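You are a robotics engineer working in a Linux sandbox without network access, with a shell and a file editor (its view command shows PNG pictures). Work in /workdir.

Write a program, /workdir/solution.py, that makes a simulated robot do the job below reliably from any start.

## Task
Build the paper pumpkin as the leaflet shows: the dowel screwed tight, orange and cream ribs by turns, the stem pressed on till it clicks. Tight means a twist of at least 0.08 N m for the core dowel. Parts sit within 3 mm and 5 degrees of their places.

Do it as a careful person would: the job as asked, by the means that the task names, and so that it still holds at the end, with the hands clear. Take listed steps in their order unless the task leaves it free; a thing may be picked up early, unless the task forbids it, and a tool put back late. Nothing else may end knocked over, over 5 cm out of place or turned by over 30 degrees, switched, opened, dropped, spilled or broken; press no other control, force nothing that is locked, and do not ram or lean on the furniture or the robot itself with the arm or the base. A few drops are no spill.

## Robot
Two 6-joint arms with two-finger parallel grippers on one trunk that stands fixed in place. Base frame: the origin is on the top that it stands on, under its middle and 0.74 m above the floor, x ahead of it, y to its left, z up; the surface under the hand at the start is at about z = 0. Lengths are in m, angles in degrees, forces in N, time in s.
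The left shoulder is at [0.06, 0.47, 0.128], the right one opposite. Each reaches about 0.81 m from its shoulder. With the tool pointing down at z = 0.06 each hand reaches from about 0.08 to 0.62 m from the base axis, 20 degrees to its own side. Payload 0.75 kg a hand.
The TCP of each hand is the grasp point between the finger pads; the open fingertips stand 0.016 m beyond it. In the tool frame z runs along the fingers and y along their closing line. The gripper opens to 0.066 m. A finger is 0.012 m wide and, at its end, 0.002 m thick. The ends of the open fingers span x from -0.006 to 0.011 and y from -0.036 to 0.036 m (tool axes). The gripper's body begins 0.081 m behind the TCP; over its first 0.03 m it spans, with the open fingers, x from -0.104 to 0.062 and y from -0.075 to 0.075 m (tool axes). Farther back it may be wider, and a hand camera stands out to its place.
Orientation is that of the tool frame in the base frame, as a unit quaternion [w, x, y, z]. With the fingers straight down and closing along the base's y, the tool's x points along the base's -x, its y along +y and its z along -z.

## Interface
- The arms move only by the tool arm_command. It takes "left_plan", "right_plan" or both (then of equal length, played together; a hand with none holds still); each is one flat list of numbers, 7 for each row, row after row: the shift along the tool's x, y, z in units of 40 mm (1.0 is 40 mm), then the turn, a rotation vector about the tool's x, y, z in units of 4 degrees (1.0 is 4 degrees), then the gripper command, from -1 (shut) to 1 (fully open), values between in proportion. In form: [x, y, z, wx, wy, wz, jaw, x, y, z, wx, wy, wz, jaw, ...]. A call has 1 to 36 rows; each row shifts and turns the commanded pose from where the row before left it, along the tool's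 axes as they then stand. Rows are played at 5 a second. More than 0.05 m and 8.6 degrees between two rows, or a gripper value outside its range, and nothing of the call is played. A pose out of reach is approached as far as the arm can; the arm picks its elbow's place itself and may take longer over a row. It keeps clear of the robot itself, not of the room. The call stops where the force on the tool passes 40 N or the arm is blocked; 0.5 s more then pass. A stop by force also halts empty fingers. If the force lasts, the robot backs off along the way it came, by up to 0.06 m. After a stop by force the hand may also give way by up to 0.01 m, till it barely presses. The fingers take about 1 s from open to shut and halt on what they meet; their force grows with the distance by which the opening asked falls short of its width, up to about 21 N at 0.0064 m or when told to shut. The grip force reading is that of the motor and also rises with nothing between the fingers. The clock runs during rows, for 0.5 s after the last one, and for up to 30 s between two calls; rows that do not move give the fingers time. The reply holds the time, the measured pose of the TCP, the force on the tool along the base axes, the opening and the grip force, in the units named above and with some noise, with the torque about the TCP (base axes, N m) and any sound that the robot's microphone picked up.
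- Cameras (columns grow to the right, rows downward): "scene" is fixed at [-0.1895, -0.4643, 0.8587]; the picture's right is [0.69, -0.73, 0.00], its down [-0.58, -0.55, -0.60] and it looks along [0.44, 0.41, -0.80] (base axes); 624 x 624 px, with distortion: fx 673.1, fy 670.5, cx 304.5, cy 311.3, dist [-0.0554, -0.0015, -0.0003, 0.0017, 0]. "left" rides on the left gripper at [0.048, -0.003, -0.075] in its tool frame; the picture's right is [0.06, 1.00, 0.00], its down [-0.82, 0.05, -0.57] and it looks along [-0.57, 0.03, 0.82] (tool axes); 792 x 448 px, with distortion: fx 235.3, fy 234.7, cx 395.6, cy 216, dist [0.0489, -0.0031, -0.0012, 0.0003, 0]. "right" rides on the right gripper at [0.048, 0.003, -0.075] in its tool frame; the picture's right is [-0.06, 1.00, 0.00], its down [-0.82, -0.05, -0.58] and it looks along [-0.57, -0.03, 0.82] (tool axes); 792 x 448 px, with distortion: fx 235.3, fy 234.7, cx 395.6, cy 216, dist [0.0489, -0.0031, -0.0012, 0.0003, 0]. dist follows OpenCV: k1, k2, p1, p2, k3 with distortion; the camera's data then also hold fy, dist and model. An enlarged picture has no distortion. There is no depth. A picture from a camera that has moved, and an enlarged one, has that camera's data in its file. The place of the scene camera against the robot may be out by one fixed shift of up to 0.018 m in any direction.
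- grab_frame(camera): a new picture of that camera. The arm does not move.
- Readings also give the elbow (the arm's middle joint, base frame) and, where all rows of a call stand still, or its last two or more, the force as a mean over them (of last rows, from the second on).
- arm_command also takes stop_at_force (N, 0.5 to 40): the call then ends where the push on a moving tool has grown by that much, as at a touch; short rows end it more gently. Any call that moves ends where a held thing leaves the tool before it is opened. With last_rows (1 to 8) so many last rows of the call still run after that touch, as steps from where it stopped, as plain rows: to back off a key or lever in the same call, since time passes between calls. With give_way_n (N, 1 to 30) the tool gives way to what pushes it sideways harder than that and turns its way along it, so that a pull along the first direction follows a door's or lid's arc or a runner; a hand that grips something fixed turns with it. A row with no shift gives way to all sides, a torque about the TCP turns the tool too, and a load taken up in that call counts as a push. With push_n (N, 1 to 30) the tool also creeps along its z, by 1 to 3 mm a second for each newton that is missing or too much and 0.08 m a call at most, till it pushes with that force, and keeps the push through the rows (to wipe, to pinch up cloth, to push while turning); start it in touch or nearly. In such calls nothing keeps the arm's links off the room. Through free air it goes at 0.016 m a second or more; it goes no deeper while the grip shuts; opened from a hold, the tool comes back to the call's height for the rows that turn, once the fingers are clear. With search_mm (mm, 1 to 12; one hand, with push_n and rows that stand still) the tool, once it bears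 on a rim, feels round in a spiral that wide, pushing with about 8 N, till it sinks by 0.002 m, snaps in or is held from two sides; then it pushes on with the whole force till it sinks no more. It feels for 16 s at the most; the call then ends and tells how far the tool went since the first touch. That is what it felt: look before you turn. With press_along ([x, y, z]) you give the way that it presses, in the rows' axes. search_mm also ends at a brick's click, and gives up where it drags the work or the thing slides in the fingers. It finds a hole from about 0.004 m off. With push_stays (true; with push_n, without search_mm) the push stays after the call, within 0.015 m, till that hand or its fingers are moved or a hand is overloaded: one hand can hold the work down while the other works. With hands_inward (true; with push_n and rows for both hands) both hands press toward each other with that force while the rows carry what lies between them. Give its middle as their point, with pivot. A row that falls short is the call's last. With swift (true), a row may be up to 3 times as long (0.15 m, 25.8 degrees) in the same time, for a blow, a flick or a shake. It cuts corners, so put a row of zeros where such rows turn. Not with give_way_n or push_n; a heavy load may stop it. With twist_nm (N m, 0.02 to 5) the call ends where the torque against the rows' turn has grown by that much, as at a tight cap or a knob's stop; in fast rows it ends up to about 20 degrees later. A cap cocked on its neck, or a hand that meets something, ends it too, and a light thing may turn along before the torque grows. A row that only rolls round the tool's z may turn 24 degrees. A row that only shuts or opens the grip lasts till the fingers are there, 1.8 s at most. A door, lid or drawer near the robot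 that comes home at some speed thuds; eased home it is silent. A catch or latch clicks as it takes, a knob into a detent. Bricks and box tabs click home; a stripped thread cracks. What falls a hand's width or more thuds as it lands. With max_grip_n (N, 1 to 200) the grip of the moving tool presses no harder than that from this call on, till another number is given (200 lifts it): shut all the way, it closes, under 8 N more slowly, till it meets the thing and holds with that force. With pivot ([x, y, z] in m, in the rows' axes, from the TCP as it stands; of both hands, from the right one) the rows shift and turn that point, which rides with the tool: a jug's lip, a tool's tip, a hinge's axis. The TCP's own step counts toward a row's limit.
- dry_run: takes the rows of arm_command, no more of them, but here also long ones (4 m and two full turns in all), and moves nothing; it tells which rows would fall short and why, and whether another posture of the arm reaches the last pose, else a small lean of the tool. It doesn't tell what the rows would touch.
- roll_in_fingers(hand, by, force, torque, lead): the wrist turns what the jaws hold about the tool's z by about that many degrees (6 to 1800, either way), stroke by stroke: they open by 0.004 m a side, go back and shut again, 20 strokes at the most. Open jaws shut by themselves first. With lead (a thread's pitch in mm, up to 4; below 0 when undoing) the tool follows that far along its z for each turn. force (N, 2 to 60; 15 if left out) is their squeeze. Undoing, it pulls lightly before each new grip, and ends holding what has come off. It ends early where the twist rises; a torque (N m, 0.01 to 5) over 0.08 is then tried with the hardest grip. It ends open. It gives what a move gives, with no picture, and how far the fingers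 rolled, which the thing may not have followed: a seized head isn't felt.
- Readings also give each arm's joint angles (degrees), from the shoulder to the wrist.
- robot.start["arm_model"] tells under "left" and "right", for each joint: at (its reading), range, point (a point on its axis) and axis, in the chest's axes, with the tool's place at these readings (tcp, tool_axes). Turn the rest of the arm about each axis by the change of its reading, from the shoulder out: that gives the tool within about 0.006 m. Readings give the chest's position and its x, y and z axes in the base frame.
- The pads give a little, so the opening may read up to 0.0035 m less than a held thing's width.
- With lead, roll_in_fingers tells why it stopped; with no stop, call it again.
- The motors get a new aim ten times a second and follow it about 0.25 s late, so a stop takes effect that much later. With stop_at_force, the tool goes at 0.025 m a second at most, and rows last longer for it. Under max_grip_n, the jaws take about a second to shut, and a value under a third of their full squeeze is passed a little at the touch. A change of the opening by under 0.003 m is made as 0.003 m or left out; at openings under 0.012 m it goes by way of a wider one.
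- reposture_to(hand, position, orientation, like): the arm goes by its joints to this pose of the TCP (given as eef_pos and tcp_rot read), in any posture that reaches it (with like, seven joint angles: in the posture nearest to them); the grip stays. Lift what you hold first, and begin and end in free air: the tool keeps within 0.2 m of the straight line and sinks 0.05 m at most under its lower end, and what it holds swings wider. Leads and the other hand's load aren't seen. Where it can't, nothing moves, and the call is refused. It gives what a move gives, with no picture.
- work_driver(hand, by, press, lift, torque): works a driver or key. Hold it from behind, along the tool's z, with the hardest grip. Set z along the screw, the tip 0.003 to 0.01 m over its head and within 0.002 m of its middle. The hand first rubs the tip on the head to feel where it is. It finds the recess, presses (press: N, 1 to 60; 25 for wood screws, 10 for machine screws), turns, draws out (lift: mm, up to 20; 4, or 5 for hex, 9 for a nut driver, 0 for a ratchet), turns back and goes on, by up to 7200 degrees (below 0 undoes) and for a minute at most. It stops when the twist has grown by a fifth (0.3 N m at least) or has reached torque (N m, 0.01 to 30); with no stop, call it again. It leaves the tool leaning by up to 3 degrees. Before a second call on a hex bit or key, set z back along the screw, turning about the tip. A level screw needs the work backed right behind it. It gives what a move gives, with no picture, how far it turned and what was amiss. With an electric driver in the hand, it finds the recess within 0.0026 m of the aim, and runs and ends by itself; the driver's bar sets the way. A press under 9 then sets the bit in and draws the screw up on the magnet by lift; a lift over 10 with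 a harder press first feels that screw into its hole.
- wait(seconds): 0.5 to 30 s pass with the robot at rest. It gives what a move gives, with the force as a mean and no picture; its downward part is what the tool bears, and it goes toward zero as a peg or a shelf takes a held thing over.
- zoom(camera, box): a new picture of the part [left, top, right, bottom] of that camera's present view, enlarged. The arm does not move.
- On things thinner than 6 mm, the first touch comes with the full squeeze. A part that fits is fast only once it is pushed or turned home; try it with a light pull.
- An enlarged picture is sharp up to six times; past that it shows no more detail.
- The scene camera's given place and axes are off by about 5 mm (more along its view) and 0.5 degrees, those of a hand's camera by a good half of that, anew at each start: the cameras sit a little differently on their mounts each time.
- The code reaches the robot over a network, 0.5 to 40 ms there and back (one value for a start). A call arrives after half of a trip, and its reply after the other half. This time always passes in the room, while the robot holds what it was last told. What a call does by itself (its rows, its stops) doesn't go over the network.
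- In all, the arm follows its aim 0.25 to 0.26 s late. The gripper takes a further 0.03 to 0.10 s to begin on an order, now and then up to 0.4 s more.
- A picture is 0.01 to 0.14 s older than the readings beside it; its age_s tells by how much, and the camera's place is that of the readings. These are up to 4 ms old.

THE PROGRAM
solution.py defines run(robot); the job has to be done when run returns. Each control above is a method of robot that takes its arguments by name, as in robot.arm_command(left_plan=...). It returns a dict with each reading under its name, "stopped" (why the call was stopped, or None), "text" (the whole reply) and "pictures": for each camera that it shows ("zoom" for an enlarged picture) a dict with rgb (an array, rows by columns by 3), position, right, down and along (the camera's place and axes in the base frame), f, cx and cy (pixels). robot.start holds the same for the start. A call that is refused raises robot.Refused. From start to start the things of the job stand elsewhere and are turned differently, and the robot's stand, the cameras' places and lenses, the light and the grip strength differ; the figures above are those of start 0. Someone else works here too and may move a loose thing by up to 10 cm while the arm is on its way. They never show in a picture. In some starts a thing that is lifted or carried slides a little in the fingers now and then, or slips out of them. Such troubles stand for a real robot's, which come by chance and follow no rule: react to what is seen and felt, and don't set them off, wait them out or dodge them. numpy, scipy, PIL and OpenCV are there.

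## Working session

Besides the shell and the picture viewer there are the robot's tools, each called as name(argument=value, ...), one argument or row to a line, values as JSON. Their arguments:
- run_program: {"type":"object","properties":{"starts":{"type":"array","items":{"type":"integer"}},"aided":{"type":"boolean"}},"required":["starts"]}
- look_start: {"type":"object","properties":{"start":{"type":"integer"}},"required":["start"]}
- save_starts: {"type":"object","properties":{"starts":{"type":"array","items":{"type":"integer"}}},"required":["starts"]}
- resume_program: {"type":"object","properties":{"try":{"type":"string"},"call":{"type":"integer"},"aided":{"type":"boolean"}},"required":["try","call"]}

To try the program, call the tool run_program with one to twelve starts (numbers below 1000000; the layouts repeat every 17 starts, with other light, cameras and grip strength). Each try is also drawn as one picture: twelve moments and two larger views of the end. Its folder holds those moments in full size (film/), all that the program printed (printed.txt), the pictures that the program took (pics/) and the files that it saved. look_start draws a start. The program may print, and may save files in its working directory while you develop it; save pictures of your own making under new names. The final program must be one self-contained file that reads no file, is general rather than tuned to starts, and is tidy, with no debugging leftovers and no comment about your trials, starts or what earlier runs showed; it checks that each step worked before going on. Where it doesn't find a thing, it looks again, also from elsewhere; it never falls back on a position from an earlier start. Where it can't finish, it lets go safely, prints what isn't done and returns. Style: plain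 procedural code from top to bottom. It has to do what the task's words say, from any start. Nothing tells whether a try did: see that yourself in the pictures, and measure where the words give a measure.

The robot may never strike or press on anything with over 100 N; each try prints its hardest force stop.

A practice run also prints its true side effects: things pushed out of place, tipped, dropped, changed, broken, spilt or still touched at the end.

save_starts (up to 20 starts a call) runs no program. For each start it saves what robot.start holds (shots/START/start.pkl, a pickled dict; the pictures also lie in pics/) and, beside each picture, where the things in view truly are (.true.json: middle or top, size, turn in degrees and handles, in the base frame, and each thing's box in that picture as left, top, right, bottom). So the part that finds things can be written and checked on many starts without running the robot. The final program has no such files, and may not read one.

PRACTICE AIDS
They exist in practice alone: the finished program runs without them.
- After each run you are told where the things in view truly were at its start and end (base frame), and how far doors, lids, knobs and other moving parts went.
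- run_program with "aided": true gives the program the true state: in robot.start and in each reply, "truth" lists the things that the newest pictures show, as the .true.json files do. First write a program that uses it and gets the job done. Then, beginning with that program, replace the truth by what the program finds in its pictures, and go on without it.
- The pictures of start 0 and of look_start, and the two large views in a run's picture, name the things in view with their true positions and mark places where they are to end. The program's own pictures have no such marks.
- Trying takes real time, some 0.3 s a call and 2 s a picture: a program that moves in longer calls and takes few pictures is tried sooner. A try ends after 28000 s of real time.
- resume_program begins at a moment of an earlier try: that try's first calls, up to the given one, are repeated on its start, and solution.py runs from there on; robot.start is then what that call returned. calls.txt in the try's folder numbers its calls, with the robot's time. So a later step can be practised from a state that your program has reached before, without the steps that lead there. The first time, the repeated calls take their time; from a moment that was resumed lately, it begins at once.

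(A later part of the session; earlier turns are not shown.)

```bash
cd /workdir && cat src/f_start.py src/g_find.py src/h_handle.py
```

```text
# ---------------------------------------------------------------- getting to know the arms and the table

def on_table(doubt, degrees):
    return doubt, doubt, .02, .01, .01, degrees


def begin(robot):
    LINK.update(robot=robot, floor=150)
    POSE.clear()
    DONE.clear()
    for hand in HANDS:
        camera, tool = lens_pose(robot.start['pictures'][hand]), reading(robot.start, hand)
        assume(hand + ' foot', None, shoulder(hand), (5, 5, 5, .4, .4, .4))
        assume(hand + ' camera', hand, inv(shoulder(hand) @ tool) @ camera, (3, 3, 5, .35, .35, .35))
        COVARIANCE[SPAN[hand + ' zeros'], SPAN[hand + ' zeros']] = np.diag(np.radians([2, 1, 1, 4, 2, 4]) ** 2)
        ZEROS[hand] = np.zeros(6)
        ARM[hand].update(opening=66, bias=np.radians([0, .4, -.25, 0, -.15, 0]), play=np.zeros(6))
        aim_at_reading(hand, robot.start)
    note(robot.start)
    assume('pole', None, SAME, np.zeros(6))
    assume('leaflet', None, shift(480, 0, 0), np.zeros(6))
    assume('plinth', None, shift(340, -40, 0), on_table(50, 12))


def stock_rack(hand):
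    """Expects a rack, with its parts, on the hand's own side of the table."""
    rack, side = hand + ' rack', HANDS[hand]
    assume(rack, None, shift(340, 255 * side - 45, 0) @ turn(Z, -90), on_table(30, 12))
    for i, rib in enumerate(RIBS[hand]):
        assume(rib, rack, shift(52 * side - 52.9, 43 * (i - 2), RACK_TOP), (.3, .3, .05, 1, .05, .5))
    if hand == 'left':
        assume('dowel', rack, shift(-60, 45, 4), (.5, .5, .1, 1, 1, .01))


def telling_view(hand, names, boldness):
    """Of some free views of these things, the one whose picture is least certain."""
    around, best = surroundings(hand), []
    while len(best) < 12:
        name = names[RANDOM.integers(len(names))]
        target = apply(where(name), [0, 0, 30])
        home = bearing(shoulder(hand)[:3, 3] - target)
        spin = boldness * RANDOM.uniform(-1, 1, 2)
        tool = viewpoint(hand, target, RANDOM.uniform(270, 370), home + 150 * spin[0], RANDOM.uniform(5, 42),
                         home + 180 + 170 * spin[1])
        if leeway(hand, tool) > 4 and abs(posture(hand, tool)[3]) < 1 and clearance(hand, tool, around) > 35:
            follows = relation(name, hand + ' camera', {hand: {'joints': posture(hand, tool)}})[1]
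            doubt = np.sqrt(np.diag(follows @ COVARIANCE @ follows.T) @ [1, 1, 1, 1e4, 1e4, 1e4])
            best.append((doubt / (6 + abs(posture(hand, tool) - ARM[hand]['joints']).max()), tool))
    return max(best, key=lambda pair: pair[0])[1]


def find_rack(hand):
    """Looks for the hand's rack from above. Its row of ribs also fits one place on, so that is tried too."""
    rack = hand + ' rack'
    for attempt in range(5):
        corners = apply(where(rack), [(x, y, 25) for x, y in rectangle(-110, 110, -110, 110)])
        travel(hand, vantage(hand, corners, 440, (0, 15, 30), lambda azimuth, slant:
                             abs(wrap(azimuth - 140 * attempt)) / 90 + (slant == 0) * 2 if attempt else slant / 30), 40)
        picture = photograph(hand)
        assume(rack, None, POSE[rack], on_table(35, 12))
        if (track(picture, rack, .6) or 0) >= .6:
            trials = []
            for pose in [POSE[rack] @ shift(0, 43 * step, 0) for step in range(-2, 3)]:
                assume(rack, None, pose, on_table(60, 12))
                trials.append((track(picture, rack, 2, False) or 0, len(trials), pose))
            POSE[rack] = max(trials)[2]
            if (track(picture, rack, .7, False) or 0) >= .7:
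                return
    raise Trouble(f'the {rack} is not to be found')


def calibrate(hand):
    """Learns the arm's errors from views of the plinth and of its rack."""
    known, good = ['plinth'], 0
    for _ in range(24):
        travel(hand, telling_view(hand, known, min(1, .15 + .25 * good)), 40)
        picture = photograph(hand)
        good += max([track(picture, name, .62) or 0 for name in known]) >= .62
        if good == 3 and len(known) == 1:
            stock_rack(hand)
            find_rack(hand)
            known.append(hand + ' rack')
        if good == 10:
            return
    raise Trouble(f'the {hand} hand does not find the plinth')


# ---------------------------------------------------------------- finding loose things
# A colour is a range of hue and of saturation. A look is its usual hue, the least and the most
# area that it shows, and the corners of its coloured part.

GREEN, BROWN = (98, 140, .33, 2), (28, 53, .22, .52)
LOOKS = {'crown': (GREEN, 121, 400, 2700), 'leaf': (GREEN, 110, 400, 2500),
         'stem': (BROWN, 43, 130, 1100), 'plinth': (BROWN, 41, 3000, 18000)}
COMPASS = circle(1, 24)


def colours(picture):
    """Hue and saturation of each pixel, against the white of the table."""
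    first = LINK['robot'].start['pictures'][picture['eye']]['rgb'].reshape(-1, 3)
    first = first[first.max(1) < 250]
    white = np.median(first[first.min(1) >= np.percentile(first.min(1), 85)], 0)
    tones = np.log((cv2.GaussianBlur(np.float32(picture['rgb']), (0, 0), 1.2) + 4) / (white + 4))
    warm, yellow = tones[..., 0] - tones[..., 1], tones[..., 1] - tones[..., 2]
    return bearing([warm, yellow]), np.hypot(warm, yellow)


def on_ground(picture, spots, height=12):
    """The points just above the table that lie at these spots of the picture."""
    camera = where(picture['camera'], picture['arms'])
    rays = np.c_[(spots - [picture['cx'], picture['cy']]) / picture['f'], np.ones(len(spots))] @ camera[:3, :3].T
    return camera[:3, 3] + rays * (height - camera[2, 3]) / np.minimum(rays[:, 2:], -.01)


def patches(picture, name):
    """The patches that may be this thing, likeliest first: each one's point in the room and its outline."""
    colour, usual, least, most = LOOKS[KIND[name]]
    hue, saturation = colours(picture)
    mask = np.uint8((hue > colour[0]) & (hue < colour[1]) & (saturation > colour[2]) & (saturation < colour[3]))
    camera = where(picture['camera'], picture['arms'])
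    alike = {'crown', *LEAVES} if colour == GREEN else {'plinth', 'stem', *RIBS['left']}
    for pose, (edges, _) in thing_parts(alike - {name}, picture['arms']):
        points = apply(inv(camera) @ pose, edges[:, :3])
        if points[:, 2].min() > 10:
            cv2.fillConvexPoly(mask, cv2.convexHull(np.int32(pixels(picture, points))), 0)
    brush = cv2.getStructuringElement(cv2.MORPH_ELLIPSE, (2 * int(.5 * picture['f'] / camera[2, 3]) + 3,) * 2)
    mask = cv2.morphologyEx(cv2.medianBlur(mask, 3), cv2.MORPH_OPEN, brush) * np.uint8(picture['free'])
    found = []
    for contour in cv2.findContours(mask, cv2.RETR_EXTERNAL, cv2.CHAIN_APPROX_NONE)[0]:
        ground = on_ground(picture, contour[:, 0])
        point = (ground.min(0) + ground.max(0)) / 2
        area = cv2.contourArea(np.float32(ground[:, :2])) * unit(camera[:3, 3] - point)[2]
        if (least < area < most and 0 < point[0] < 700 and -620 < point[1] < 560
                and not hidden(camera[:3, 3], point[None], solids_of(thing_parts(['leaflet'])))[0]):
            inside = cv2.drawContours(0 * mask, [contour], 0, 1, -1) * mask > 0
            found.append((abs(np.median(hue[inside]) - usual), len(found), point, contour[:, 0]))
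    return [(point, outline) for miss, _, point, outline in sorted(found) if miss < 8]


def poses_from_outlines(name, point, pictures, outlines):
    """The poses at which a thing would fill these outlines best."""
    corners = (prism(BLADE, 5, 7) if KIND[name] == 'leaf' else SHAPES[KIND[name]])[0][:, :3]
    corners = corners[ConvexHull(corners).vertices]
    centred = shift(*-(corners.min(0) + corners.max(0)) / 2)
    views = [inv(where(picture['camera'], picture['arms'])) for picture in pictures]
    extents = [(outline @ COMPASS.T).max(0) for outline in outlines]

    def misses(change, guess):
        return np.concatenate([
            ((pixels(picture, apply(view @ guess @ motion(change) @ centred, corners)) @ COMPASS.T).max(0) - extent)
            * apply(view, point)[2] / picture['f'] for picture, view, extent in zip(pictures, views, extents)])

    fits = []
    for yaw in range(0, 360, 60):
        for lean in (0, 90 if KIND[name] == 'stem' else 30, 180):
            guess = shift(*point) @ turn(Z, yaw) @ turn(X, lean)
            fit = least_squares(misses, np.zeros(6), args=(guess,), loss='soft_l1', f_scale=.5,
                                x_scale=[1, 1, 1, .05, .05, .05], max_nfev=25, ftol=1e-3)
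            fits.append((fit.cost, len(fits), guess @ motion(fit.x) @ centred))
    poses = []
    for cost, _, pose in sorted(fits):
        telling = [0, 2] if KIND[name] == 'leaf' else [2]
        if KIND[name] == 'crown' and tilt(pose) > 90:
            pose = pose @ about([0, 0, RING / 2], turn(X, 180))
        if cost < 2 * min(fits)[0] + 3 and all(abs(pose - other)[:3, telling].max() > .2 for other in poses):
            poses.append(pose)
    return poses[:4]


def try_pose(name, pose, pictures):
    """The share of a thing's edges that the pictures show near this pose, and the pose that they give."""
    before = snapshot()
    assume(name, None, pose, (1.5, 1.5, 1.5, 4, 4, {'crown': 10, 'plinth': 10, 'stem': .01}.get(KIND[name], 3)))
    result = np.mean([track(picture, name, 0) or 0 for picture in pictures]), POSE[name]
    recall(before)
    return result


def examine(hand, name, point):
    """Looks at a patch from three sides, and takes it for the thing if the shape fits."""
    pictures, outlines, sights = [], [], []

    def dislike(azimuth, slant):
        sight = (turn(Z, azimuth) @ turn(Y, slant))[:3, 2]
        return sum(3 * np.exp(-(norm(sight - other) / .55) ** 2) for other in sights)

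    for _ in range(3):
        travel(hand, vantage(hand, point + np.c_[circle(22, 8), np.full(8, 12)], 215, (20, 35), dislike), 40)
        picture = photograph(hand, point + 52 * np.vstack([np.c_[circle(1, 8), np.zeros(8)], Z]), 2)
        sights.append(unit(where(hand + ' camera')[:3, 3] - point))
        near = [(norm(middle - point), outline) for middle, outline in patches(picture, name)]
        gap, outline = min(near, key=lambda pair: pair[0], default=(99, None))
        if gap < 40:
            pictures.append(picture)
            outlines.append(outline)
    if len(pictures) > 1:
        share, pose = max((try_pose(name, pose, pictures) for pose in poses_from_outlines(name, point, pictures, outlines)),
                          key=lambda pair: pair[0])
        if share > .68:
            assume(name, None, pose, (.4, .4, .4, 1, 1, .01 if KIND[name] == 'stem' else 1))
            return True
    forget(name)
    return False


def nearest_hand(point):
    return 'left' if point[1] > 0 else 'right'


def place_leaflet():
    """The leaflet stands behind the racks, and behind or beside all that has been found."""
    points = points_of(thing_parts(THINGS[:-2]))
    line = max(points_of(thing_parts(['left rack', 'right rack']))[:, 0].max() + 20,
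               points[abs(points[:, 1] + 60) < 170, 0].max() + 12)
    beside = points[(points[:, 0] > line - 12) & (points[:, 1] < 0), 1]
    assume('leaflet', None, shift(line, beside.max(initial=-315) + 315, 0), np.zeros(6))


def find(names, places=()):
    """Searches the table for loose things, first at the given places."""
    for name in names:
        forget(name)
    table = [(230, 60), (250, 330), (260, -380), (440, -390), (200, -150), (420, -90), (430, 350), (420, 100)]
    for attempt, (x, y) in enumerate([*places, *table, *table]):
        hand = nearest_hand((x, y))
        patch = np.c_[circle(170, 8) + (x, y), np.full(8, 25)]
        if where(OTHER[hand])[1, 3] * HANDS[hand] > -250:
            park(OTHER[hand])
        travel(hand, vantage(hand, patch, 370, (0, 20) if attempt < len(places) + len(table) else (35,)), 40)
        picture = photograph(hand, patch)
        for name in names:
            for point, _ in patches(picture, name)[:3]:
                if name not in POSE and point[1] * HANDS[hand] > -120:
                    examine(hand, name, point)
        if all(name in POSE for name in names):
            return place_leaflet()
    raise Trouble('not to be found: ' + ', '.join(name for name in names if name not in POSE))


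def hunt(name):
    raise Trouble(f'the {name} is not to be found')




# ---------------------------------------------------------------- taking and setting down

SLIP = np.array([3, .4, 4, 1.5, 6, 1.5])


def pinch(point, yaw, lean=0):
    """The tool pose with the fingertips' middle at a point, from above, its camera and its lean toward yaw."""
    return shift(*point) @ turn(Z, yaw) @ turn(Y, lean) @ turn(X, 180) @ shift(*-TIP)


def grasps_of(name):
    """The ways to hold a thing: how much each is disliked, the tool's pose from the thing, and the width."""
    kind, around = KIND[name], range(0, 360, 30)
    if kind == 'rib':
        return [(abs(lean) / 8 + (yaw == 0) / 2, pinch([42, 0, 78], yaw, lean), 3)
                for yaw in (0, 180) for lean in (0, -9, 9, -18, 18)]
    if kind == 'plinth':
        height, width = (PIN_TOP - 14, 8) if mounted('dowel') else (PLINTH_TOP + 3.5, 5.8)
        return [(abs(lean) / 10, pinch([0, 0, height + abs(lean) / 15], yaw, lean), width)
                for yaw in range(0, 360, 20) for lean in (0, -12, 12, -24, 24)]
    if kind in ('crown', 'leaf'):
        yaws, width = (range(0, 360, 36), 48) if kind == 'crown' else ((0, 180, -12, 12, 168, 192), 20)
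        top = SAME if tilt(where(name)) < 90 else about([0, 0, RING / 2], turn(X, 180))
        return [(abs(lean) / 12 + (kind == 'leaf' and yaw % 180 != 0), top @ pinch([0, 0, 2 + abs(lean) / 16], yaw, lean), width)
                for yaw in yaws for lean in range(-50, 51, 10)]
    height, width = (18, 19) if kind == 'stem' else (78, 18)
    if tilt(where(name)) < 30:
        return [(abs(lean) / 10, pinch([0, 0, height + 7], yaw, lean) @ shift(0, 0, 7), width)
                for yaw in around for lean in (0, -15, 15, -30, 30)]
    up = bearing(where(name)[2, :2])
    return [(abs(lean) / 15, pinch([0, 0, height + 6], up + yaw + skew, lean * way) @ shift(0, 0, 4.5), width)
            for yaw, way in ((0, 1), (180, -1)) for lean in range(35, 146, 10) for skew in (0, -12, 12)]


def strain(hand, tool, rise):
    """A dislike of poses near the joints' limits; infinite out of reach."""
    spare = min(leeway(hand, tool), leeway(hand, shift(0, 0, rise) @ tool))
    return np.inf if spare < 0 else 3 * np.exp(-spare / 6) + abs(posture(hand, tool)[3])


def open_to(tool, around, width, least):
    """Whether a hand fits at a pose and can draw back from it."""
    return (bare_clearance(tool, around, width) > least
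            and bare_clearance(shift(0, 0, 20) @ tool @ shift(0, 0, -40), around, width) > 11)


def holder(name):
    return PARENT[name] if PARENT.get(name) in HANDS else None


def choose(name, goals, rise=20):
    """The handiest hand, grasp, width and goal (a pose in the room) for a thing, or None."""
    plans, held = [], holder(name)
    hands = [held] if held else [hand for hand in HANDS if not children(hand)]
    grasps = [(0, inv(POSE[name]), ARM[held]['grip'])] if held else grasps_of(name)
    for hand in hands:
        for number, (dislike, grasp, _) in enumerate(grasps):
            tool = where(name) @ grasp
            dislike += 0 if held else strain(hand, tool, 25)
            for goal in goals if dislike < np.inf else ():
                cost = dislike + strain(hand, goal @ grasp, rise)
                cost += .1 * abs(posture(hand, tool) - posture(hand, goal @ grasp))[5]
                plans += [(cost, len(plans), hand, number, goal)] * int(cost < np.inf)
    around = {hand: surroundings(hand, [name, OTHER[hand]]) for hand in hands}
    barred = set()
    for _, _, hand, number, goal in sorted(plans):
        _, grasp, width = grasps[number]
        if (hand, number) in barred:
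            continue
        if not held and not open_to(where(name) @ grasp, around[hand], width + 14, -.6):
            barred.add((hand, number))
        elif open_to(goal @ grasp, around[hand], width + 8, -3 if held else 0):
            return hand, grasp, width, goal


def attach(name, parent, doubt=(0,) * 6, axes=SAME):
    assume(name, parent, inv(where(parent)) @ where(name), doubt, axes)


def fingers_from(name):
    """The axes of the fingertips that hold a thing, from the thing."""
    return inv(POSE[name]) @ shift(*TIP)


def holding(hand):
    return abs(ARM[hand]['width'] + 1 - ARM[hand]['grip']) < .9 + ARM[hand]['grip'] / 8


def make_way(hand, point):
    """Sends the other hand off if it is near where this one is to work."""
    if distance(point + np.outer([0, 100, 200, 300], Z), solids_of(arm_parts(OTHER[hand]), 100)) < 60:
        park(OTHER[hand])


def overlap(tool, name):
    """How far the fingers at this pose reach past the near end of a thing."""
    corners = apply(inv(tool), cloud(name, 200))
    return TIP[2] - corners[abs(corners[:, 0]) < 25, 2].min(initial=TIP[2])


def take(hand, name, grasp, width):
    """Comes down over a thing, looking on the way, and grips it. False if it is not where it was."""
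    make_way(hand, where(name)[:3, 3])
    height = overlap(where(name) @ grasp, name) + 9

    def backed(gap):
        return where(name) @ grasp @ shift(0, 0, -gap)

    def there():
        if name == 'plinth':
            return survey([close_up(hand, name)], 1, 4)
        return refit(name, [close_up(hand, name)], (.8, .8, .3, 1, .3, .7), scales=(1, 4))

    ARM[hand].update(opening=min(66, width + 16), grip=width)
    travel(hand, raised(hand, backed(height), 20))
    if not there():
        return False
    glide(hand, backed(height))
    if not there():
        return False
    for attempt in range(4):
        if attempt:
            glide(hand, backed(12))
        glide(hand, backed(0), 6, learn=height > 25)
        miss = apply(inv(backed(0)) @ where(hand), TIP) - TIP
        log('miss', miss)
        if (abs(miss) < (3 if width < 4 else 2.2, 1.8, 4 if height > 25 else 2)).all():
            break
    set_jaws(hand, 0)
    attach(name, hand)
    if not holding(hand):
        let_go(hand, name, None)
        return False
    POSE[name] = shift(0, inv(grasp)[1, 3] - POSE[name][1, 3], 0) @ POSE[name]
    loosen(name, (.7, .5, .7, 1.5, 1.5, 4 if KIND[name] == 'leaf' else 2), fingers_from(name))
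    log('taken', name, ARM[hand]['width'], tw(POSE[name] @ grasp))
    return True


def lift(hand, height):
    """Goes straight up, till the readings show that the hand is there."""
    start = where(hand)
    for extra in (0, 5, 10):
        glide(hand, raised(hand, start, height + extra), 6, learn=0)
        if where(hand)[2, 3] > start[2, 3] + height - 6:
            return
    raise Trouble(f'the {hand} hand does not come up')


def let_go(hand, name, parent):
    """Opens the fingers and draws them back."""
    set_jaws(hand, min(66, ARM[hand]['grip'] + 10))
    attach(name, parent)
    glide(hand, raised(hand, where(hand) @ shift(0, 0, -overlap(where(hand), name) - 25), 0), learn=0)


def set_down(hand, name, goal):
    """Sets what the hand holds on the table."""
    make_way(hand, goal[:3, 3])
    tool = goal @ inv(POSE[name])
    travel(hand, raised(hand, tool, 20), 20)
    glide(hand, tool, 5, learn=0, push=2)
    let_go(hand, name, None)


def touch(hand, points, leans, around, least=0):
    """The handiest free pose with the shut fingers' lowest corner on the first point, that can go on to the others."""
    tools = []
    for lean in leans:
        for azimuth in range(0, 360, 15):
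            for roll in (0, -25, 25, 155, 180, 205) if lean else (0,):
                tool = pinch(points[0], azimuth, lean) @ about(TIP, turn(Z, roll))
                tool = tool @ shift(5.75 * np.sign(tool[2, 0].round(3)), 0, 0)
                way = [shift(*point - points[0]) @ tool for point in points]
                tools.append((max(strain(hand, pose, 12) for pose in way) + lean / 30, len(tools), way))
    for cost, _, way in sorted(tools):
        if cost < np.inf and all(open_to(pose, around, 0, least) for pose in way):
            return way[0]


def poke(hand, tool, push):
    """Comes down to a pose with shut fingers, and pushes."""
    ARM[hand]['opening'] = 0
    travel(hand, raised(hand, tool, 25))
    glide(hand, raised(hand, tool, 8))
    return glide(hand, tool, 4, push=push, learn=0)


def drag(name):
    """Hooks a fingertip into a part's hole and pulls it toward free room."""
    middle = apply(where(name), [0, 0, RING / 2])
    hand = nearest_hand(middle)
    around = surroundings(hand, [name, OTHER[hand]])
    walls = solids_of(thing_parts(set(THINGS) - {name}) + [(POSE[hand + ' foot'], FOOT)])

    def merit(way):
        rooms = [distance((middle + length * way + 2 * Z)[None], walls) for length in (0, 15, 30, 50, 70)]
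        span = norm((middle + 70 * way - shoulder(hand)[:3, 3])[:2])
        return 20 * min(min(rooms) - min(rooms[0], 25), 0) + min(rooms[-1], 50) - max(280 - span, span - 450, 0)

    for way in sorted(np.c_[COMPASS, np.zeros(len(COMPASS))], key=merit)[:-7:-1]:
        tool = touch(hand, [middle + 2 * Z - way, middle + 2 * Z + 70 * way], (30, 40, 50), around)
        if tool is not None:
            log('drag', name, middle, way, np.degrees(posture(hand, tool)).round())
            make_way(hand, middle)
            poke(hand, tool, 3)
            glide(hand, shift(*70 * way) @ tool, 4, push=4, learn=0)
            lift(hand, 30)
            POSE[name] = shift(*50 * way) @ POSE[name]
            return forget(name)
    raise Trouble(f'the {name} is out of reach')
```

```bash
cd /workdir && cat src/i_job.py src/z_run.py; cat harness.py sol_full.py ed.py
```

```text
# ---------------------------------------------------------------- watching the pumpkin

PIN_TOP = PLINTH_TOP + DOWEL
TAB_MIDDLE = np.array([37.5, 0, -TAB / 2])


def mounted(*kinds):
    """The parts of these kinds that are on the plinth, from the bottom up."""
    return sorted([name for name in children('plinth') if KIND[name] in kinds], key=lambda name: POSE[name][2, 3])


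def in_its_slot(rib):
    """Expects a rib in its slot, with the play that it has there."""
    lean = np.clip(np.degrees(twist(inv(PLACE[rib]) @ POSE[rib])[3]), -3, 3)
    assume(rib, 'plinth', PLACE[rib] @ about(TAB_MIDDLE, turn(X, lean)), (.4, .15, .05, 2, .05, .4), shift(*TAB_MIDDLE))


def survey(pictures, *doubts):
    """Fits the plinth with all that stands on it, then piece by piece, since the ribs have play."""
    before, ribs = snapshot(), [rib for rib in mounted('rib') if rib in DONE]
    for doubt in doubts:
        loosen('plinth', on_table(doubt, min(doubt, 5 + doubt / 6)))
        for picture in pictures:
            track(picture, 'plinth', .35)
        rough = POSE['plinth']
        recall(before)
        POSE['plinth'] = rough
        loosen('plinth', on_table(min(doubt, 2), min(doubt, 2)))
        for rib in ribs:
            in_its_slot(rib)
        shares = [track(picture, name, .55 if name == 'plinth' else .7) for name in ['plinth'] + ribs for picture in pictures]
        if np.median([share for share in shares if share is not None] or [0]) > .65:
            return True
        recall(before)
    return False


def find_plinth():
    """Looks for the plinth from above, with a free hand."""
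    for attempt in range(4):
        middle = where('plinth')[:3, 3]
        hand = min(HANDS, key=lambda side: (bool(children(side)), (side != nearest_hand(middle)) ^ (attempt == 2)))
        ARM[hand]['opening'] = 66
        make_way(hand, middle)
        travel(hand, vantage(hand, cloud('plinth'), 350, [12 * attempt]))
        assume('plinth', None, shift(*middle[:2], 0) @ turn(Z, bearing(where('plinth')[:, 0])), on_table(1, 1))
        if survey([close_up(hand, 'plinth', margin=120)], 5, 50, 150):
            return
    raise Trouble('the plinth is not to be found')


def watch(hand, name, place):
    """Brings the idle hand to where it sees a part over its place from the side."""
    plinth, side = where('plinth'), HANDS[hand]
    pose = plinth @ shift(0, 0, 30) @ place
    keep_out = [(plinth, prism(circle(165, 12), 0, 600)),
                (shift(*plinth[:3, 3]), box(-300, 400, *sorted((30 * side, -400 * side)), 0, 600))]
    points = points_of([(pose, SHAPES[KIND[name]])], 1)

    def dislike(azimuth, slant):
        edge_on = np.cos(np.radians(azimuth - bearing(pose[:, 0]))) ** 2 if KIND[name] == 'rib' else 0
        return 4 * edge_on + (70 - slant) / 30

    tool = vantage(hand, points[::len(points) // 30 + 1], 340, (45, 55, 65), dislike, keep_out)
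    if abs(posture(hand, tool) - ARM[hand]['joints']).max() > .25 or ARM[hand]['opening'] < 66:
        ARM[hand]['opening'] = 66
        travel(hand, tool, 40)


def inspect(name, doubt, unsure=1):
    """Sees with both hands' cameras where the plinth and a part are. Tells whether the part was found."""
    eyes = sorted(HANDS, key=lambda hand: -norm((where(hand) - where(name))[:3, 3]))
    pictures = [close_up(eye, 'plinth', name) for eye in eyes]
    if not survey(pictures, 2 * unsure, 6, 30):
        raise Trouble('the plinth is not where it was')
    if KIND[name] not in ('rib', 'dowel'):
        pictures = [close_up(eye, name) for eye in eyes]
    return refit(name, pictures, doubt, fingers_from(name) if holder(name) else SAME, sorted({unsure, 1, 2.5}))


def misfit(name):
    """How far a part's lower end is from its place, in mm and degrees."""
    end = shift(*TAB_MIDDLE * [1, 1, 2]) if KIND[name] == 'rib' else SAME
    return twist(inv(where('plinth') @ PLACE[name] @ end) @ where(name) @ end) * np.repeat([1, np.degrees(1)], 3)


# ---------------------------------------------------------------- building

STEPS = [['dowel'], RIBS['left'], RIBS['right'], ['crown'], LEAVES, ['stem']]
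AIMS = [(.4, 0), (.8, 0), (1.7, 0), (.6, 1.3), (.6, -1.3), (-1, 0), (2.8, 0), (1.2, 2.4), (1.2, -2.4)]


def places_for(name):
    """The poses on the plinth that suit a part, and how deep it goes into or over what holds it.

    The first leaf lies over a cream rib, the second 126 degrees clockwise from it."""
    if name == 'dowel':
        return [shift(0, 0, PLINTH_TOP + 3) @ turn(Z, angle) for angle in range(0, 360, 15)], STUD - 3
    taken = [bearing(PLACE[part][:, 0]) for part in mounted(KIND[name])]
    if KIND[name] == 'rib':
        return [shift(0, 0, PLINTH_TOP) @ turn(Z, angle) for angle in range(36 * (name in RIBS['right']), 360, 72)
                if all(abs(wrap(angle - other)) > 18 for other in taken)], TAB
    level = PLINTH_TOP + SHOULDER + RING * len(mounted('crown', 'leaf'))
    angles = {'crown': range(0, 360, 36), 'stem': range(0, 360, 15),
              'leaf': [taken[0] - 126] if taken else range(37, 360, 72)}[KIND[name]]
    return [shift(0, 0, level) @ turn(Z, angle) for angle in angles], PIN_TOP - level


def work_spot():
    """The place for the plinth that both hands reach best, clear of the racks."""
    boards = points_of(thing_parts(['left rack', 'right rack']))[:, :2]
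    ribs = points_of(thing_parts(children('left rack') + children('right rack') + ['pole']))[:, :2]

    def cost(spot):
        crowding = max(0, 78 - norm(boards - spot, axis=1).min()) + max(0, 112 - norm(ribs - spot, axis=1).min())
        return max(norm(POSE[hand + ' foot'][:2, 3] - spot) for hand in HANDS) + 5 * crowding

    return np.array(min([(x, y) for x in range(215, 260, 5) for y in range(-50, 41, 5)], key=cost))


def spare_places(name):
    """Upright poses for a part on free spots of the table, away from where the pumpkin is built."""
    parts = thing_parts(set(THINGS) - {name})
    others, solids = points_of(parts)[:, :2], solids_of(parts)
    spots = [np.array([x, y]) for x in range(60, 200, 20) for y in range(-180, 181, 20)]
    rooms = [(min(norm(others - spot, axis=1).min(), norm(spot - LINK['spot']) - 100), *spot) for spot in spots
             if distance(np.r_[spot, 5][None], solids) > 0]
    best = [max(room for room in rooms if room[2] * side > 0) for side in (1, -1)]
    return [shift(x, y, 0) @ turn(Z, yaw) for _, x, y in best for yaw in range(0, 360, 20)]


def look_for(name):
    if KIND[name] in ('rib', 'dowel'):
        hunt(name)
    else:
        find([name], [LAST_SEEN[name][:2]])


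def pick_up(name, goals, rise):
    """Takes a part so that it can go to one of the goals, or at least be taken anew from there."""
    for attempt in range(6):
        if name not in POSE:
            look_for(name)
        plan, rack = choose(name, goals, rise) or choose(name, spare_places(name)), PARENT[name]
        if not plan:
            drag(name)
            continue
        hand, grasp, width, _ = plan
        log('plan', name, hand, tw(grasp), np.degrees(posture(hand, where(name) @ grasp)).round())
        if take(hand, name, grasp, width):
            return lift(hand, 40 if where(name)[2, 3] > SHOULDER else 28)
        if rack and PARENT[name] == rack and not attempt:
            find_rack(rack.split()[0])
        else:
            forget(name)
    raise Trouble(f'the {name} cannot be taken')


def put_aside(name):
    """Sets a held part on a free spot, or lets it go just above one."""
    log('aside', name)
    hand, places = holder(name), spare_places(name)
    hanging = shift(*-where(name)[:2, 3], 2 - cloud(name, 400)[:, 2].min()) @ where(name)
    plan = choose(name, places) or choose(name, [place @ hanging for place in places])
    if not plan:
        raise Trouble(f'there is no room to set the {name} down')
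    set_down(hand, name, plan[3])
    forget(name)


def move_plinth():
    """Brings the plinth to where both hands reach it."""
    for _ in range(5):
        if norm(where('plinth')[:2, 3] - LINK['spot']) < 14:
            return
        for name in set(children(None)) & {'crown', *LEAVES, 'stem'}:
            if norm(cloud(name)[:, :2] - LINK['spot'], axis=1).min() < 125:
                pick_up(name, [], 0)
                put_aside(name)
                look_for(name)
        goals = [shift(*LINK['spot'], 0) @ turn(Z, bearing(where('plinth')[:, 0]) + angle) for angle in (0, -20, 20)]
        plan = choose('plinth', goals[:1]) or choose('plinth', goals)
        if not plan:
            raise Trouble('the plinth is out of reach')
        hand, grasp, width, goal = plan
        if take(hand, 'plinth', grasp, width):
            lift(hand, 15)
            set_down(hand, 'plinth', goal)
            assume('plinth', None, goal, on_table(1, 1))
            if survey([close_up(hand, 'plinth')], 4, 10):
                continue
        find_plinth()
    raise Trouble('the plinth does not stay in place')


def lookout(hand, name, tool):
    """A shift to the side from a pose over a part's place, at which the hand's camera sees what is to take the part."""
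    around, place = surroundings(hand), where('plinth') @ PLACE[name]
    if KIND[name] == 'rib':
        return max([length * place[:3, 0] for length in (45, 35, 25, 15)],
                   key=lambda step: min(20, room_along(hand, column(hand, shift(*step) @ tool, 130), around)))
    peg = apply(place, [(x, y, z) for x, y in circle(9, 6) for z in (0, 15, 30)])

    def cost(step):
        pose = shift(*step) @ tool
        screens = solids_of(hand_parts(pose, ARM[hand]['width'])[:2] + [(pose @ POSE[name], SHAPES[KIND[name]])])
        return (hidden((pose @ POSE[hand + ' camera'])[:3, 3], peg, screens).mean()
                - min(leeway(hand, pose), 0) / 40 - min(clearance(hand, pose, around), 15) / 10)

    return min(40 * np.c_[COMPASS, np.zeros(len(COMPASS))], key=cost)


def put_in(hand, name, depth):
    """Lowers the part that the hand holds into its place; where it does not go in, tries close by."""
    inward = turn(Z, bearing(shoulder(hand)[:3, 3] - where('plinth')[:3, 3]))

    def above(height, aim=(0, 0)):
        place = where('plinth') @ PLACE[name] @ shift(3 * (KIND[name] == 'rib' and height > depth + 10), 0, height)
        return shift(*apply(inward, [*aim, 0])) @ place @ inv(POSE[name])

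    def check(unsure):
        before = POSE[name]  # log
        if not holding(hand) or not inspect(name, SLIP, unsure):
            raise Trouble(f'the {name} is not in the fingers as it was')
        if norm(twist(POSE[name] @ inv(before)) * [1, 1, 1, 50, 50, 50]) > 2.5: log('slip', tw(POSE[name] @ inv(before)))

    def enters(aim):
        free = ARM[hand]['force'][2]
        for sunk in (4.5, 7.5):
            glide(hand, above(depth - sunk, aim), 4, learn=0)
            log('in', hover, misfit(name)[:3], ARM[hand]['force'][2] - free)
            if misfit(name)[2] < depth - 2.2 or ARM[hand]['force'][2] > free + 8:
                break
        return misfit(name)[2] < depth - 2.2

    watch(OTHER[hand], name, PLACE[name])
    aside = shift(*lookout(hand, name, above(depth + 25)))
    for attempt, aim in enumerate(AIMS):
        if attempt % 3 == 0:
            (glide if attempt else travel)(hand, raised(hand, aside @ above(depth + 25), 0))
            check(1)
        glide(hand, above(depth + 16))
        check(.4 if attempt % 3 else .1)
        glide(hand, above(depth + 6, aim), 5)
        hover = misfit(name)[:3]  # log
        if norm(misfit(name)[:2]) < 2.2 + norm(aim) and enters(aim):
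            glide(hand, above(-1), 5, learn=0, push=1)
            check(.4)
            log('seat', misfit(name)[:3], misfit(name)[3:], ARM[hand]['force'])
            if misfit(name)[2] < 4:
                return
        else: log('hover', hover)
        glide(hand, above(depth + 26), learn=.5)
    raise Trouble(f'the {name} does not go in')


def hold_plinth(hand):
    """Presses the plinth down near its rim, clear of the other hand as that turns the dowel."""
    sweep = lathe([(25, 95), (70, 178), (118, 205), (118, 400)])
    around = surroundings(hand, ['plinth'], [(where('plinth'), sweep)])
    rim = [apply(where('plinth') @ turn(Z, angle), [48, 0, PLINTH_TOP]) for angle in range(18, 360, 36)]
    for point in sorted(rim, key=lambda point: norm(point - shoulder(hand)[:3, 3]))[:3]:
        tool = touch(hand, [point], (40, 47, 54, 61), around, 8)
        if tool is not None:
            log('hold', np.degrees(posture(hand, tool)).round(), 180 - tilt(tool))
            poke(hand, tool, 3)
            glide(hand, tool, push=12, learn=0)
            return
    raise Trouble(f'the {hand} hand finds no room to hold the plinth')


def screw_down(hand):
    """Turns the dowel clockwise, stroke by stroke, till it sits on the plinth and is tight."""
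    def posture_at(roll):
        axis = shift(*where('plinth')[:2, 3], PLINTH_TOP + 79)
        postures = [posture(hand, axis @ pinch([0, 0, 0], yaw) @ shift(2, 0, 0)) for yaw in range(0, 360, 3)]
        return min(postures, key=lambda joints: abs(np.degrees(joints[5]) - roll))

    def roll_to(joints, step, **options):
        count = int(np.degrees(abs(joints - ARM[hand]['joints'])[5]) / step) + 2
        return drive(hand, np.linspace(ARM[hand]['joints'], joints, count + 1)[1:], **options)

    def gap():
        assume('dowel', 'plinth', shift(0, 0, POSE['dowel'][2, 3]), np.zeros(6))
        if not inspect('dowel', (.1, .1, 1, .3, .3, 0), 2):
            raise Trouble('the dowel does not stand on the stud')
        log('stroke', tw(POSE['dowel']), fmt(where('plinth')), ARM[OTHER[hand]]['force'])
        return POSE['dowel'][2, 3] - PLINTH_TOP

    ARM[hand]['opening'], tight = 36, False
    travel(hand, raised(hand, tool_at(hand, posture_at(-160)), 70))
    hold_plinth(OTHER[hand])
    gap()
    glide(hand, tool_at(hand, posture_at(-160)))
    for _ in range(8):
        set_jaws(hand, 0)
        if roll_to(posture_at(135), 8, push=3, learn=0, twist_nm=.09)['stopped']:
            log('stop at', np.degrees(ARM[hand]['joints'][5]), ARM[hand]['torque'], ARM[hand]['force'])
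            roll_to(ARM[hand]['joints'] + np.radians([0, 0, 0, 0, 0, 25]), 3, push=3, learn=0)
            log('torque', ARM[hand]['torque'] * 100, ARM[hand]['force'])
            tight = True
        set_jaws(hand, 36)
        tight &= gap() < .6
        if tight:
            break
        roll_to(posture_at(-160), 8)
    lift(OTHER[hand], 25)
    lift(hand, 70)
    if not tight:
        raise Trouble('the dowel does not get tight')
    PLACE['dowel'] = shift(0, 0, PLINTH_TOP)
    assume('dowel', 'plinth', PLACE['dowel'], np.full(6, .05))


def press_home(hand):
    """Presses on the stem with shut fingers, harder and harder, till it clicks."""
    tool = touch(hand, [apply(where('stem'), [0, 0, STEM[-1][1]])], (0, 5), surroundings(hand, ['stem']))
    if tool is None:
        raise Trouble('the stem is out of reach')
    heard = poke(hand, tool, 3)['text']
    for push in range(10, 39, 4):
        if 'snap' in heard or 'click' in heard:
            break
        heard = glide(hand, tool, push=push, learn=0)['text']
        log('press', push, ARM[hand]['force'], (where(hand) - tool)[:3, 3], (where(hand) - tool)[:2, 2] * 57)
    glide(hand, tool, learn=0)
    lift(hand, 25)
    set_jaws(hand, 66)


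def turn_leaf(name):
    """Pushes a leaf's blade round with a finger till it points the right way."""
    side = np.sign(misfit(name)[5])
    _, hand, yaw = min((strain(hand, where(name) @ pinch([43, 25 * side, 2], yaw), 5), hand, yaw)
                       for hand in HANDS for yaw in (0, 180))
    watch(OTHER[hand], name, PLACE[name])
    poke(hand, where('plinth') @ PLACE[name] @ turn(Z, misfit(name)[5]) @ pinch([43, 31 * side, 2], yaw), 0)
    glide(hand, where('plinth') @ PLACE[name] @ pinch([43, 22.4 * side, 2], yaw), 3, learn=0)
    glide(hand, where('plinth') @ PLACE[name] @ pinch([43, 31 * side, 8], yaw))
    ARM[hand]['opening'] = 0
    lift(hand, 45)


def verify(name):
    """Looks whether a part sits in its place; if not, it counts as loose again."""
    if not inspect(name, (.7, .7, 1.5, 2, 3 if name in LEAVES else 1, 2 * (KIND[name] not in ('dowel', 'stem')))):
        forget(name)
        raise Trouble(f'the {name} is not on the pumpkin')
    log('RESULT', name, misfit(name))
    limits = {'leaf': (2.5, 2.5, 3, 10, 10, 20), 'stem': (2.5, 2.5, 3.5, 8, 8, 360),
              'dowel': (2, 2, 4, 3, 3, 360)}.get(KIND[name], (2.5, 2.5, 2.5, 4.5, 4.5, 3.5))
    if (abs(misfit(name)) > limits).any():
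        attach(name, None, np.full(6, .5))
        raise Trouble(f'the {name} does not sit in its place')


def mount(name):
    """Does what is still to be done for one part."""
    for _ in range(4):
        if PARENT.get(name) == 'plinth':
            break
        places, depth = places_for(name)
        if not holder(name):
            move_plinth()
            pick_up(name, [where('plinth') @ place for place in places], depth + 12)
            mark('held ' + name)
        plan = choose(name, [where('plinth') @ place for place in places], depth + 8)
        if not plan:
            put_aside(name)
            continue
        PLACE[name] = inv(where('plinth')) @ plan[3]
        put_in(plan[0], name, depth)
        let_go(plan[0], name, 'plinth')
        mark('in ' + name)
    if PARENT.get(name) != 'plinth':
        raise Trouble(f'no grip suits the {name}')
    verify(name)
    hand = min(HANDS, key=lambda side: norm((where(side) - where(name))[:2, 3]))
    if name == 'dowel':
        screw_down(hand)
    if name == 'stem':
        press_home(hand)
        verify(name)
        if misfit(name)[2] > .9:
            raise Trouble('the stem has not clicked home')
    DONE.add(name)
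    mark('done ' + name)


def recover(troubles):
    """Draws the hands back and takes stock after something went wrong."""
    for hand in HANDS:
        for name in children(hand):
            if name == 'plinth':
                set_jaws(hand, 22)
                attach(name, None)
            elif not holding(hand):
                forget(name)
        if clearance(hand, where(hand), surroundings(hand)) < 25:
            glide(hand, raised(hand, where(hand), 45), learn=0)
    find_plinth()
    for name in children('left') + children('right'):
        if troubles % 2 == 0:
            put_aside(name)


def straighten_leaves():
    for _ in range(5):
        for hand in HANDS:
            watch(hand, 'stem', PLACE['stem'])
        for name in LEAVES:
            verify(name)
        worst = max(LEAVES, key=lambda name: abs(misfit(name)[5]))
        if abs(misfit(worst)[5]) < 2:
            return
        turn_leaf(worst)


def build():
    for group in STEPS:
        waiting, troubles, shaken = list(group), 0, False
        while waiting:
            try:
                if shaken:
                    recover(troubles)
                mount(waiting[0])
                waiting, shaken = waiting[1:], False
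            except Trouble as trouble:
                log('TROUBLE', waiting[0], trouble)
                mark('trouble')
                troubles, shaken = troubles + 1, True
                if troubles > 4 + len(group):
                    raise
                print(f'Trying again: {trouble}.')
                if PARENT.get(waiting[0]) is None:
                    waiting = waiting[1:] + waiting[:1]
    straighten_leaves()


def run(robot):
    begin(robot)
    park('right')
    for hand in HANDS:
        calibrate(hand)
        park(hand)
    place_leaflet()
    LINK.update(floor=0, spot=work_spot())
    mark('cal')
    find(['crown', *LEAVES, 'stem'])
    mark('found')
    build()
    for hand in HANDS:
        park(hand)
"""development harness: builds the program from src/, logs and draws"""
import os
for k in('OMP_NUM_THREADS','OPENBLAS_NUM_THREADS'):os.environ[k]='1'
import sys,glob,types,pickle,time,copy,traceback,numpy as np,cv2
cv2.setNumThreads(1)
np.set_printoptions(precision=2,suppress=True,linewidth=200)
def source(): return ''.join(open(f).read() for f in sorted(glob.glob('/workdir/src/*.py')))
def load(src=None):
    P=types.ModuleType('P');P.SRC=src or source();exec(compile(P.SRC,'prog.py','exec'),P.__dict__);return P
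def fmt(P,T): return f"[{T[0,3]:.1f} {T[1,3]:.1f} {T[2,3]:.1f} | yaw {P.bearing(T[:3,0]):.1f} tilt {P.tilt(T):.1f}]"
def tw(P,T): t=P.twist(T);return np.r_[t[:3],np.degrees(t[3:])]
def state(P): return copy.deepcopy(dict(PLACE=P.PLACE,LAST_SEEN=P.LAST_SEEN,DONE=P.DONE,POSE=P.POSE,PARENT=P.PARENT,ZEROS=P.ZEROS,ARM=P.ARM,COV=P.COVARIANCE,LINK={k:v for k,v in P.LINK.items() if k!='robot'},rng=P.RANDOM.bit_generator.state))
def restore(P,s):
    s=copy.deepcopy(s)
    for k in('POSE','PARENT','ZEROS','ARM','PLACE','LAST_SEEN','DONE'): getattr(P,k).clear();getattr(P,k).update(s.get(k,()))
    n=min(len(s['COV']),len(P.COVARIANCE));P.COVARIANCE[:]=0;P.COVARIANCE[:n,:n]=s['COV'][:n,:n];P.LINK.update(s['LINK']);P.RANDOM.bit_generator.state=s['rng']
def base(p): return np.clip(p['rgb'][...,::-1]*(215/np.percentile(p['rgb'],97)),0,255).astype(np.uint8).copy()
def dots(P,p,name,im,col,most=400):
    E=P.outline_in(p,name,most);V=P.inv(P.where(p['camera'],p['arms']))@P.where(name,p['arms'])
    for u in P.pixels(p,P.apply(V,E[:,:3])): cv2.circle(im,(int(u[0]*16),int(u[1]*16)),10,col,-1,cv2.LINE_AA,4)
    return len(E)
class Spy:
    def __init__(s,robot,P,n=0): s.r=robot;s.P=P;s.n=n;s.start=robot.start;s.Refused=robot.Refused;s.t=0;s.truth={};s.f=open('log.txt','w',buffering=1);s.last=None
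    def log(s,*a): print(f'{s.n} t{s.t:.0f}',*a,file=s.f)
    def __getattr__(s,name):
        def f(**a):
            s.n+=1
            try: r=getattr(s.r,name)(**a)
            except Exception as e: s.log('REFUSED',name,e);raise
            s.t=r.get('time',s.t);s.last=r
            if r.get('truth'): s.truth=r['truth']
            if name!='zoom':
                x=[l for l in r['text'].split('\n') if not l.startswith(('time:','left_','right_','chest ','left joints','right joints'))]
                if x: s.log('TEXT',name,' / '.join(x))
            return r
        return f
def attach(robot,n=0):
    P=load();open('prog.py','w').write(P.SRC);R=Spy(robot,P,n);P.log=R.log;P.fmt=lambda T:fmt(P,T);P.tw=lambda T:tw(P,T)
    for d in('o','k'):os.makedirs(d,exist_ok=True)
    ph,trk=P.photograph,P.track
    def photograph(*a,**k):
        p=ph(*a,**k);p['id']=R.n
        pickle.dump(({k:p[k] for k in('f','cx','cy','eye','arms')},cv2.imencode('.jpg',p['rgb'],[1,96,cv2.IMWRITE_JPEG_SAMPLING_FACTOR,cv2.IMWRITE_JPEG_SAMPLING_FACTOR_444])[1],state(P)),open(f'k/p{R.n}.pkl','wb'));return p
    def track(p,name,*a,**k):
        im=p.setdefault('im',base(p));dots(P,p,name,im,(255,0,255),100);T=P.inv(P.where(p['camera'],p['arms']))@P.where(name,p['arms']);t=time.process_time()
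        q=trk(p,name,*a,**k);t=time.process_time()-t;n=dots(P,p,name,im,(0,255,255))
        cv2.putText(im,str(p['id']),(3,15),0,.55,(0,0,255),2);cv2.imwrite(f'o/{p["id"]}.jpg',im)
        R.log('track',p['id'],p['eye'],name,'none' if q is None else f'{q:.2f}',n,tw(P,P.inv(T)@P.inv(P.where(p['camera'],p['arms']))@P.where(name,p['arms'])),f'{t:.1f}s');return q
    P.photograph,P.track=photograph,track
    def mark(tag):
        R.log('MARK',tag);pickle.dump((state(P),R.start),open(f'k/m{R.n}.pkl','wb'))
    P.mark=mark
    return P,R
def resume(robot,run,n):
    P,R=attach(robot,n);s,R.start=pickle.load(open(f'/workdir/runs/{run}/k/m{n}.pkl','rb'));restore(P,s);P.LINK['robot']=R;return P,R
def picture(P,run,n,st=True):
    p,j,s=pickle.load(open(glob.glob(f'/workdir/runs/{run}/k/p{n}.pkl')[0],'rb'))
    if st:restore(P,s)
    p['rgb']=cv2.imdecode(j,1);p['id']=n;p.setdefault('eye',p.get('hand'));return P.develop(p)
def report(P):
    for h in P.HANDS: P.log(h,'zeros',np.degrees(P.ZEROS[h]),'foot',tw(P,P.inv(P.shoulder(h))@P.POSE[h+' foot']),'cam',P.POSE[h+' camera'][:3,3],'sd',np.sqrt(np.diag(P.COVARIANCE)[P.SPAN[h+' camera']][:3]))
    for n in P.THINGS[:-2]:
        if n in P.POSE and not(P.KIND[n]=='rib' and 'rack' in str(P.PARENT[n])): P.log(n,P.PARENT[n],fmt(P,P.where(n)))
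def into(P,g): g.update({k:v for k,v in P.__dict__.items() if k!='run' and k[0]!='_'})
def truth(R,key,near=None):
    c=[t for t in R.truth if key in t['name']]
    if near is not None and c: c=[min(c,key=lambda t:np.linalg.norm(np.array(t['centre'])*1e3-near))]
    return [([round(1e3*x) for x in t['centre']],t['yaw'],t['tilt']) for t in c]
def adopt(P):
    for h in P.HANDS:
        a=P.ARM[h];q=a['joints'];w=P.joints_for(a['aim']);a.update(goal=q,wish=q+P.softness(q)[0],bias=w-q-P.softness(q)[0],slack=np.zeros(6))
import sys;sys.path.insert(0,'/workdir')
from harness import *
def run(robot):
    P,R=attach(robot)
    try: P.run(R)
    except Exception: R.log(traceback.format_exc())
    report(P)
import glob,re
def sub(a,b):
    fs=[f for f in glob.glob('/workdir/src/*.py') if a in open(f).read()]
    assert len(fs)==1 and open(fs[0]).read().count(a)==1,(len(fs),a)
    s=open(fs[0]).read();open(fs[0],'w').write(s.replace(a,b))
def fn(text,after=None):
    """replace top-level functions by name, or add them after another one"""
    for t in re.split(r'\n\n\n(?=def )',text.strip('\n')):
        name=re.match(r'def (\w+)',t)[1]
        for key in(name,after):
            pat=re.compile(r'^def %s\(.*?(?=\n\n\n|\n*\Z)'%key,re.S|re.M)
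            fs=[f for f in glob.glob('/workdir/src/*.py') if pat.search(open(f).read())]
            if fs:
                s=open(fs[0]).read();open(fs[0],'w').write(pat.sub(lambda m:t if key==name else m[0]+'\n\n\n'+t,s,1));break
        else: raise Exception('where to put '+name)
        after=name
def rm(name):
    pat=re.compile(r'^def %s\(.*?(\n\n\n|\Z)'%name,re.S|re.M)
    for f in glob.glob('/workdir/src/*.py'): s=open(f).read();open(f,'w').write(pat.sub('',s,1))
```

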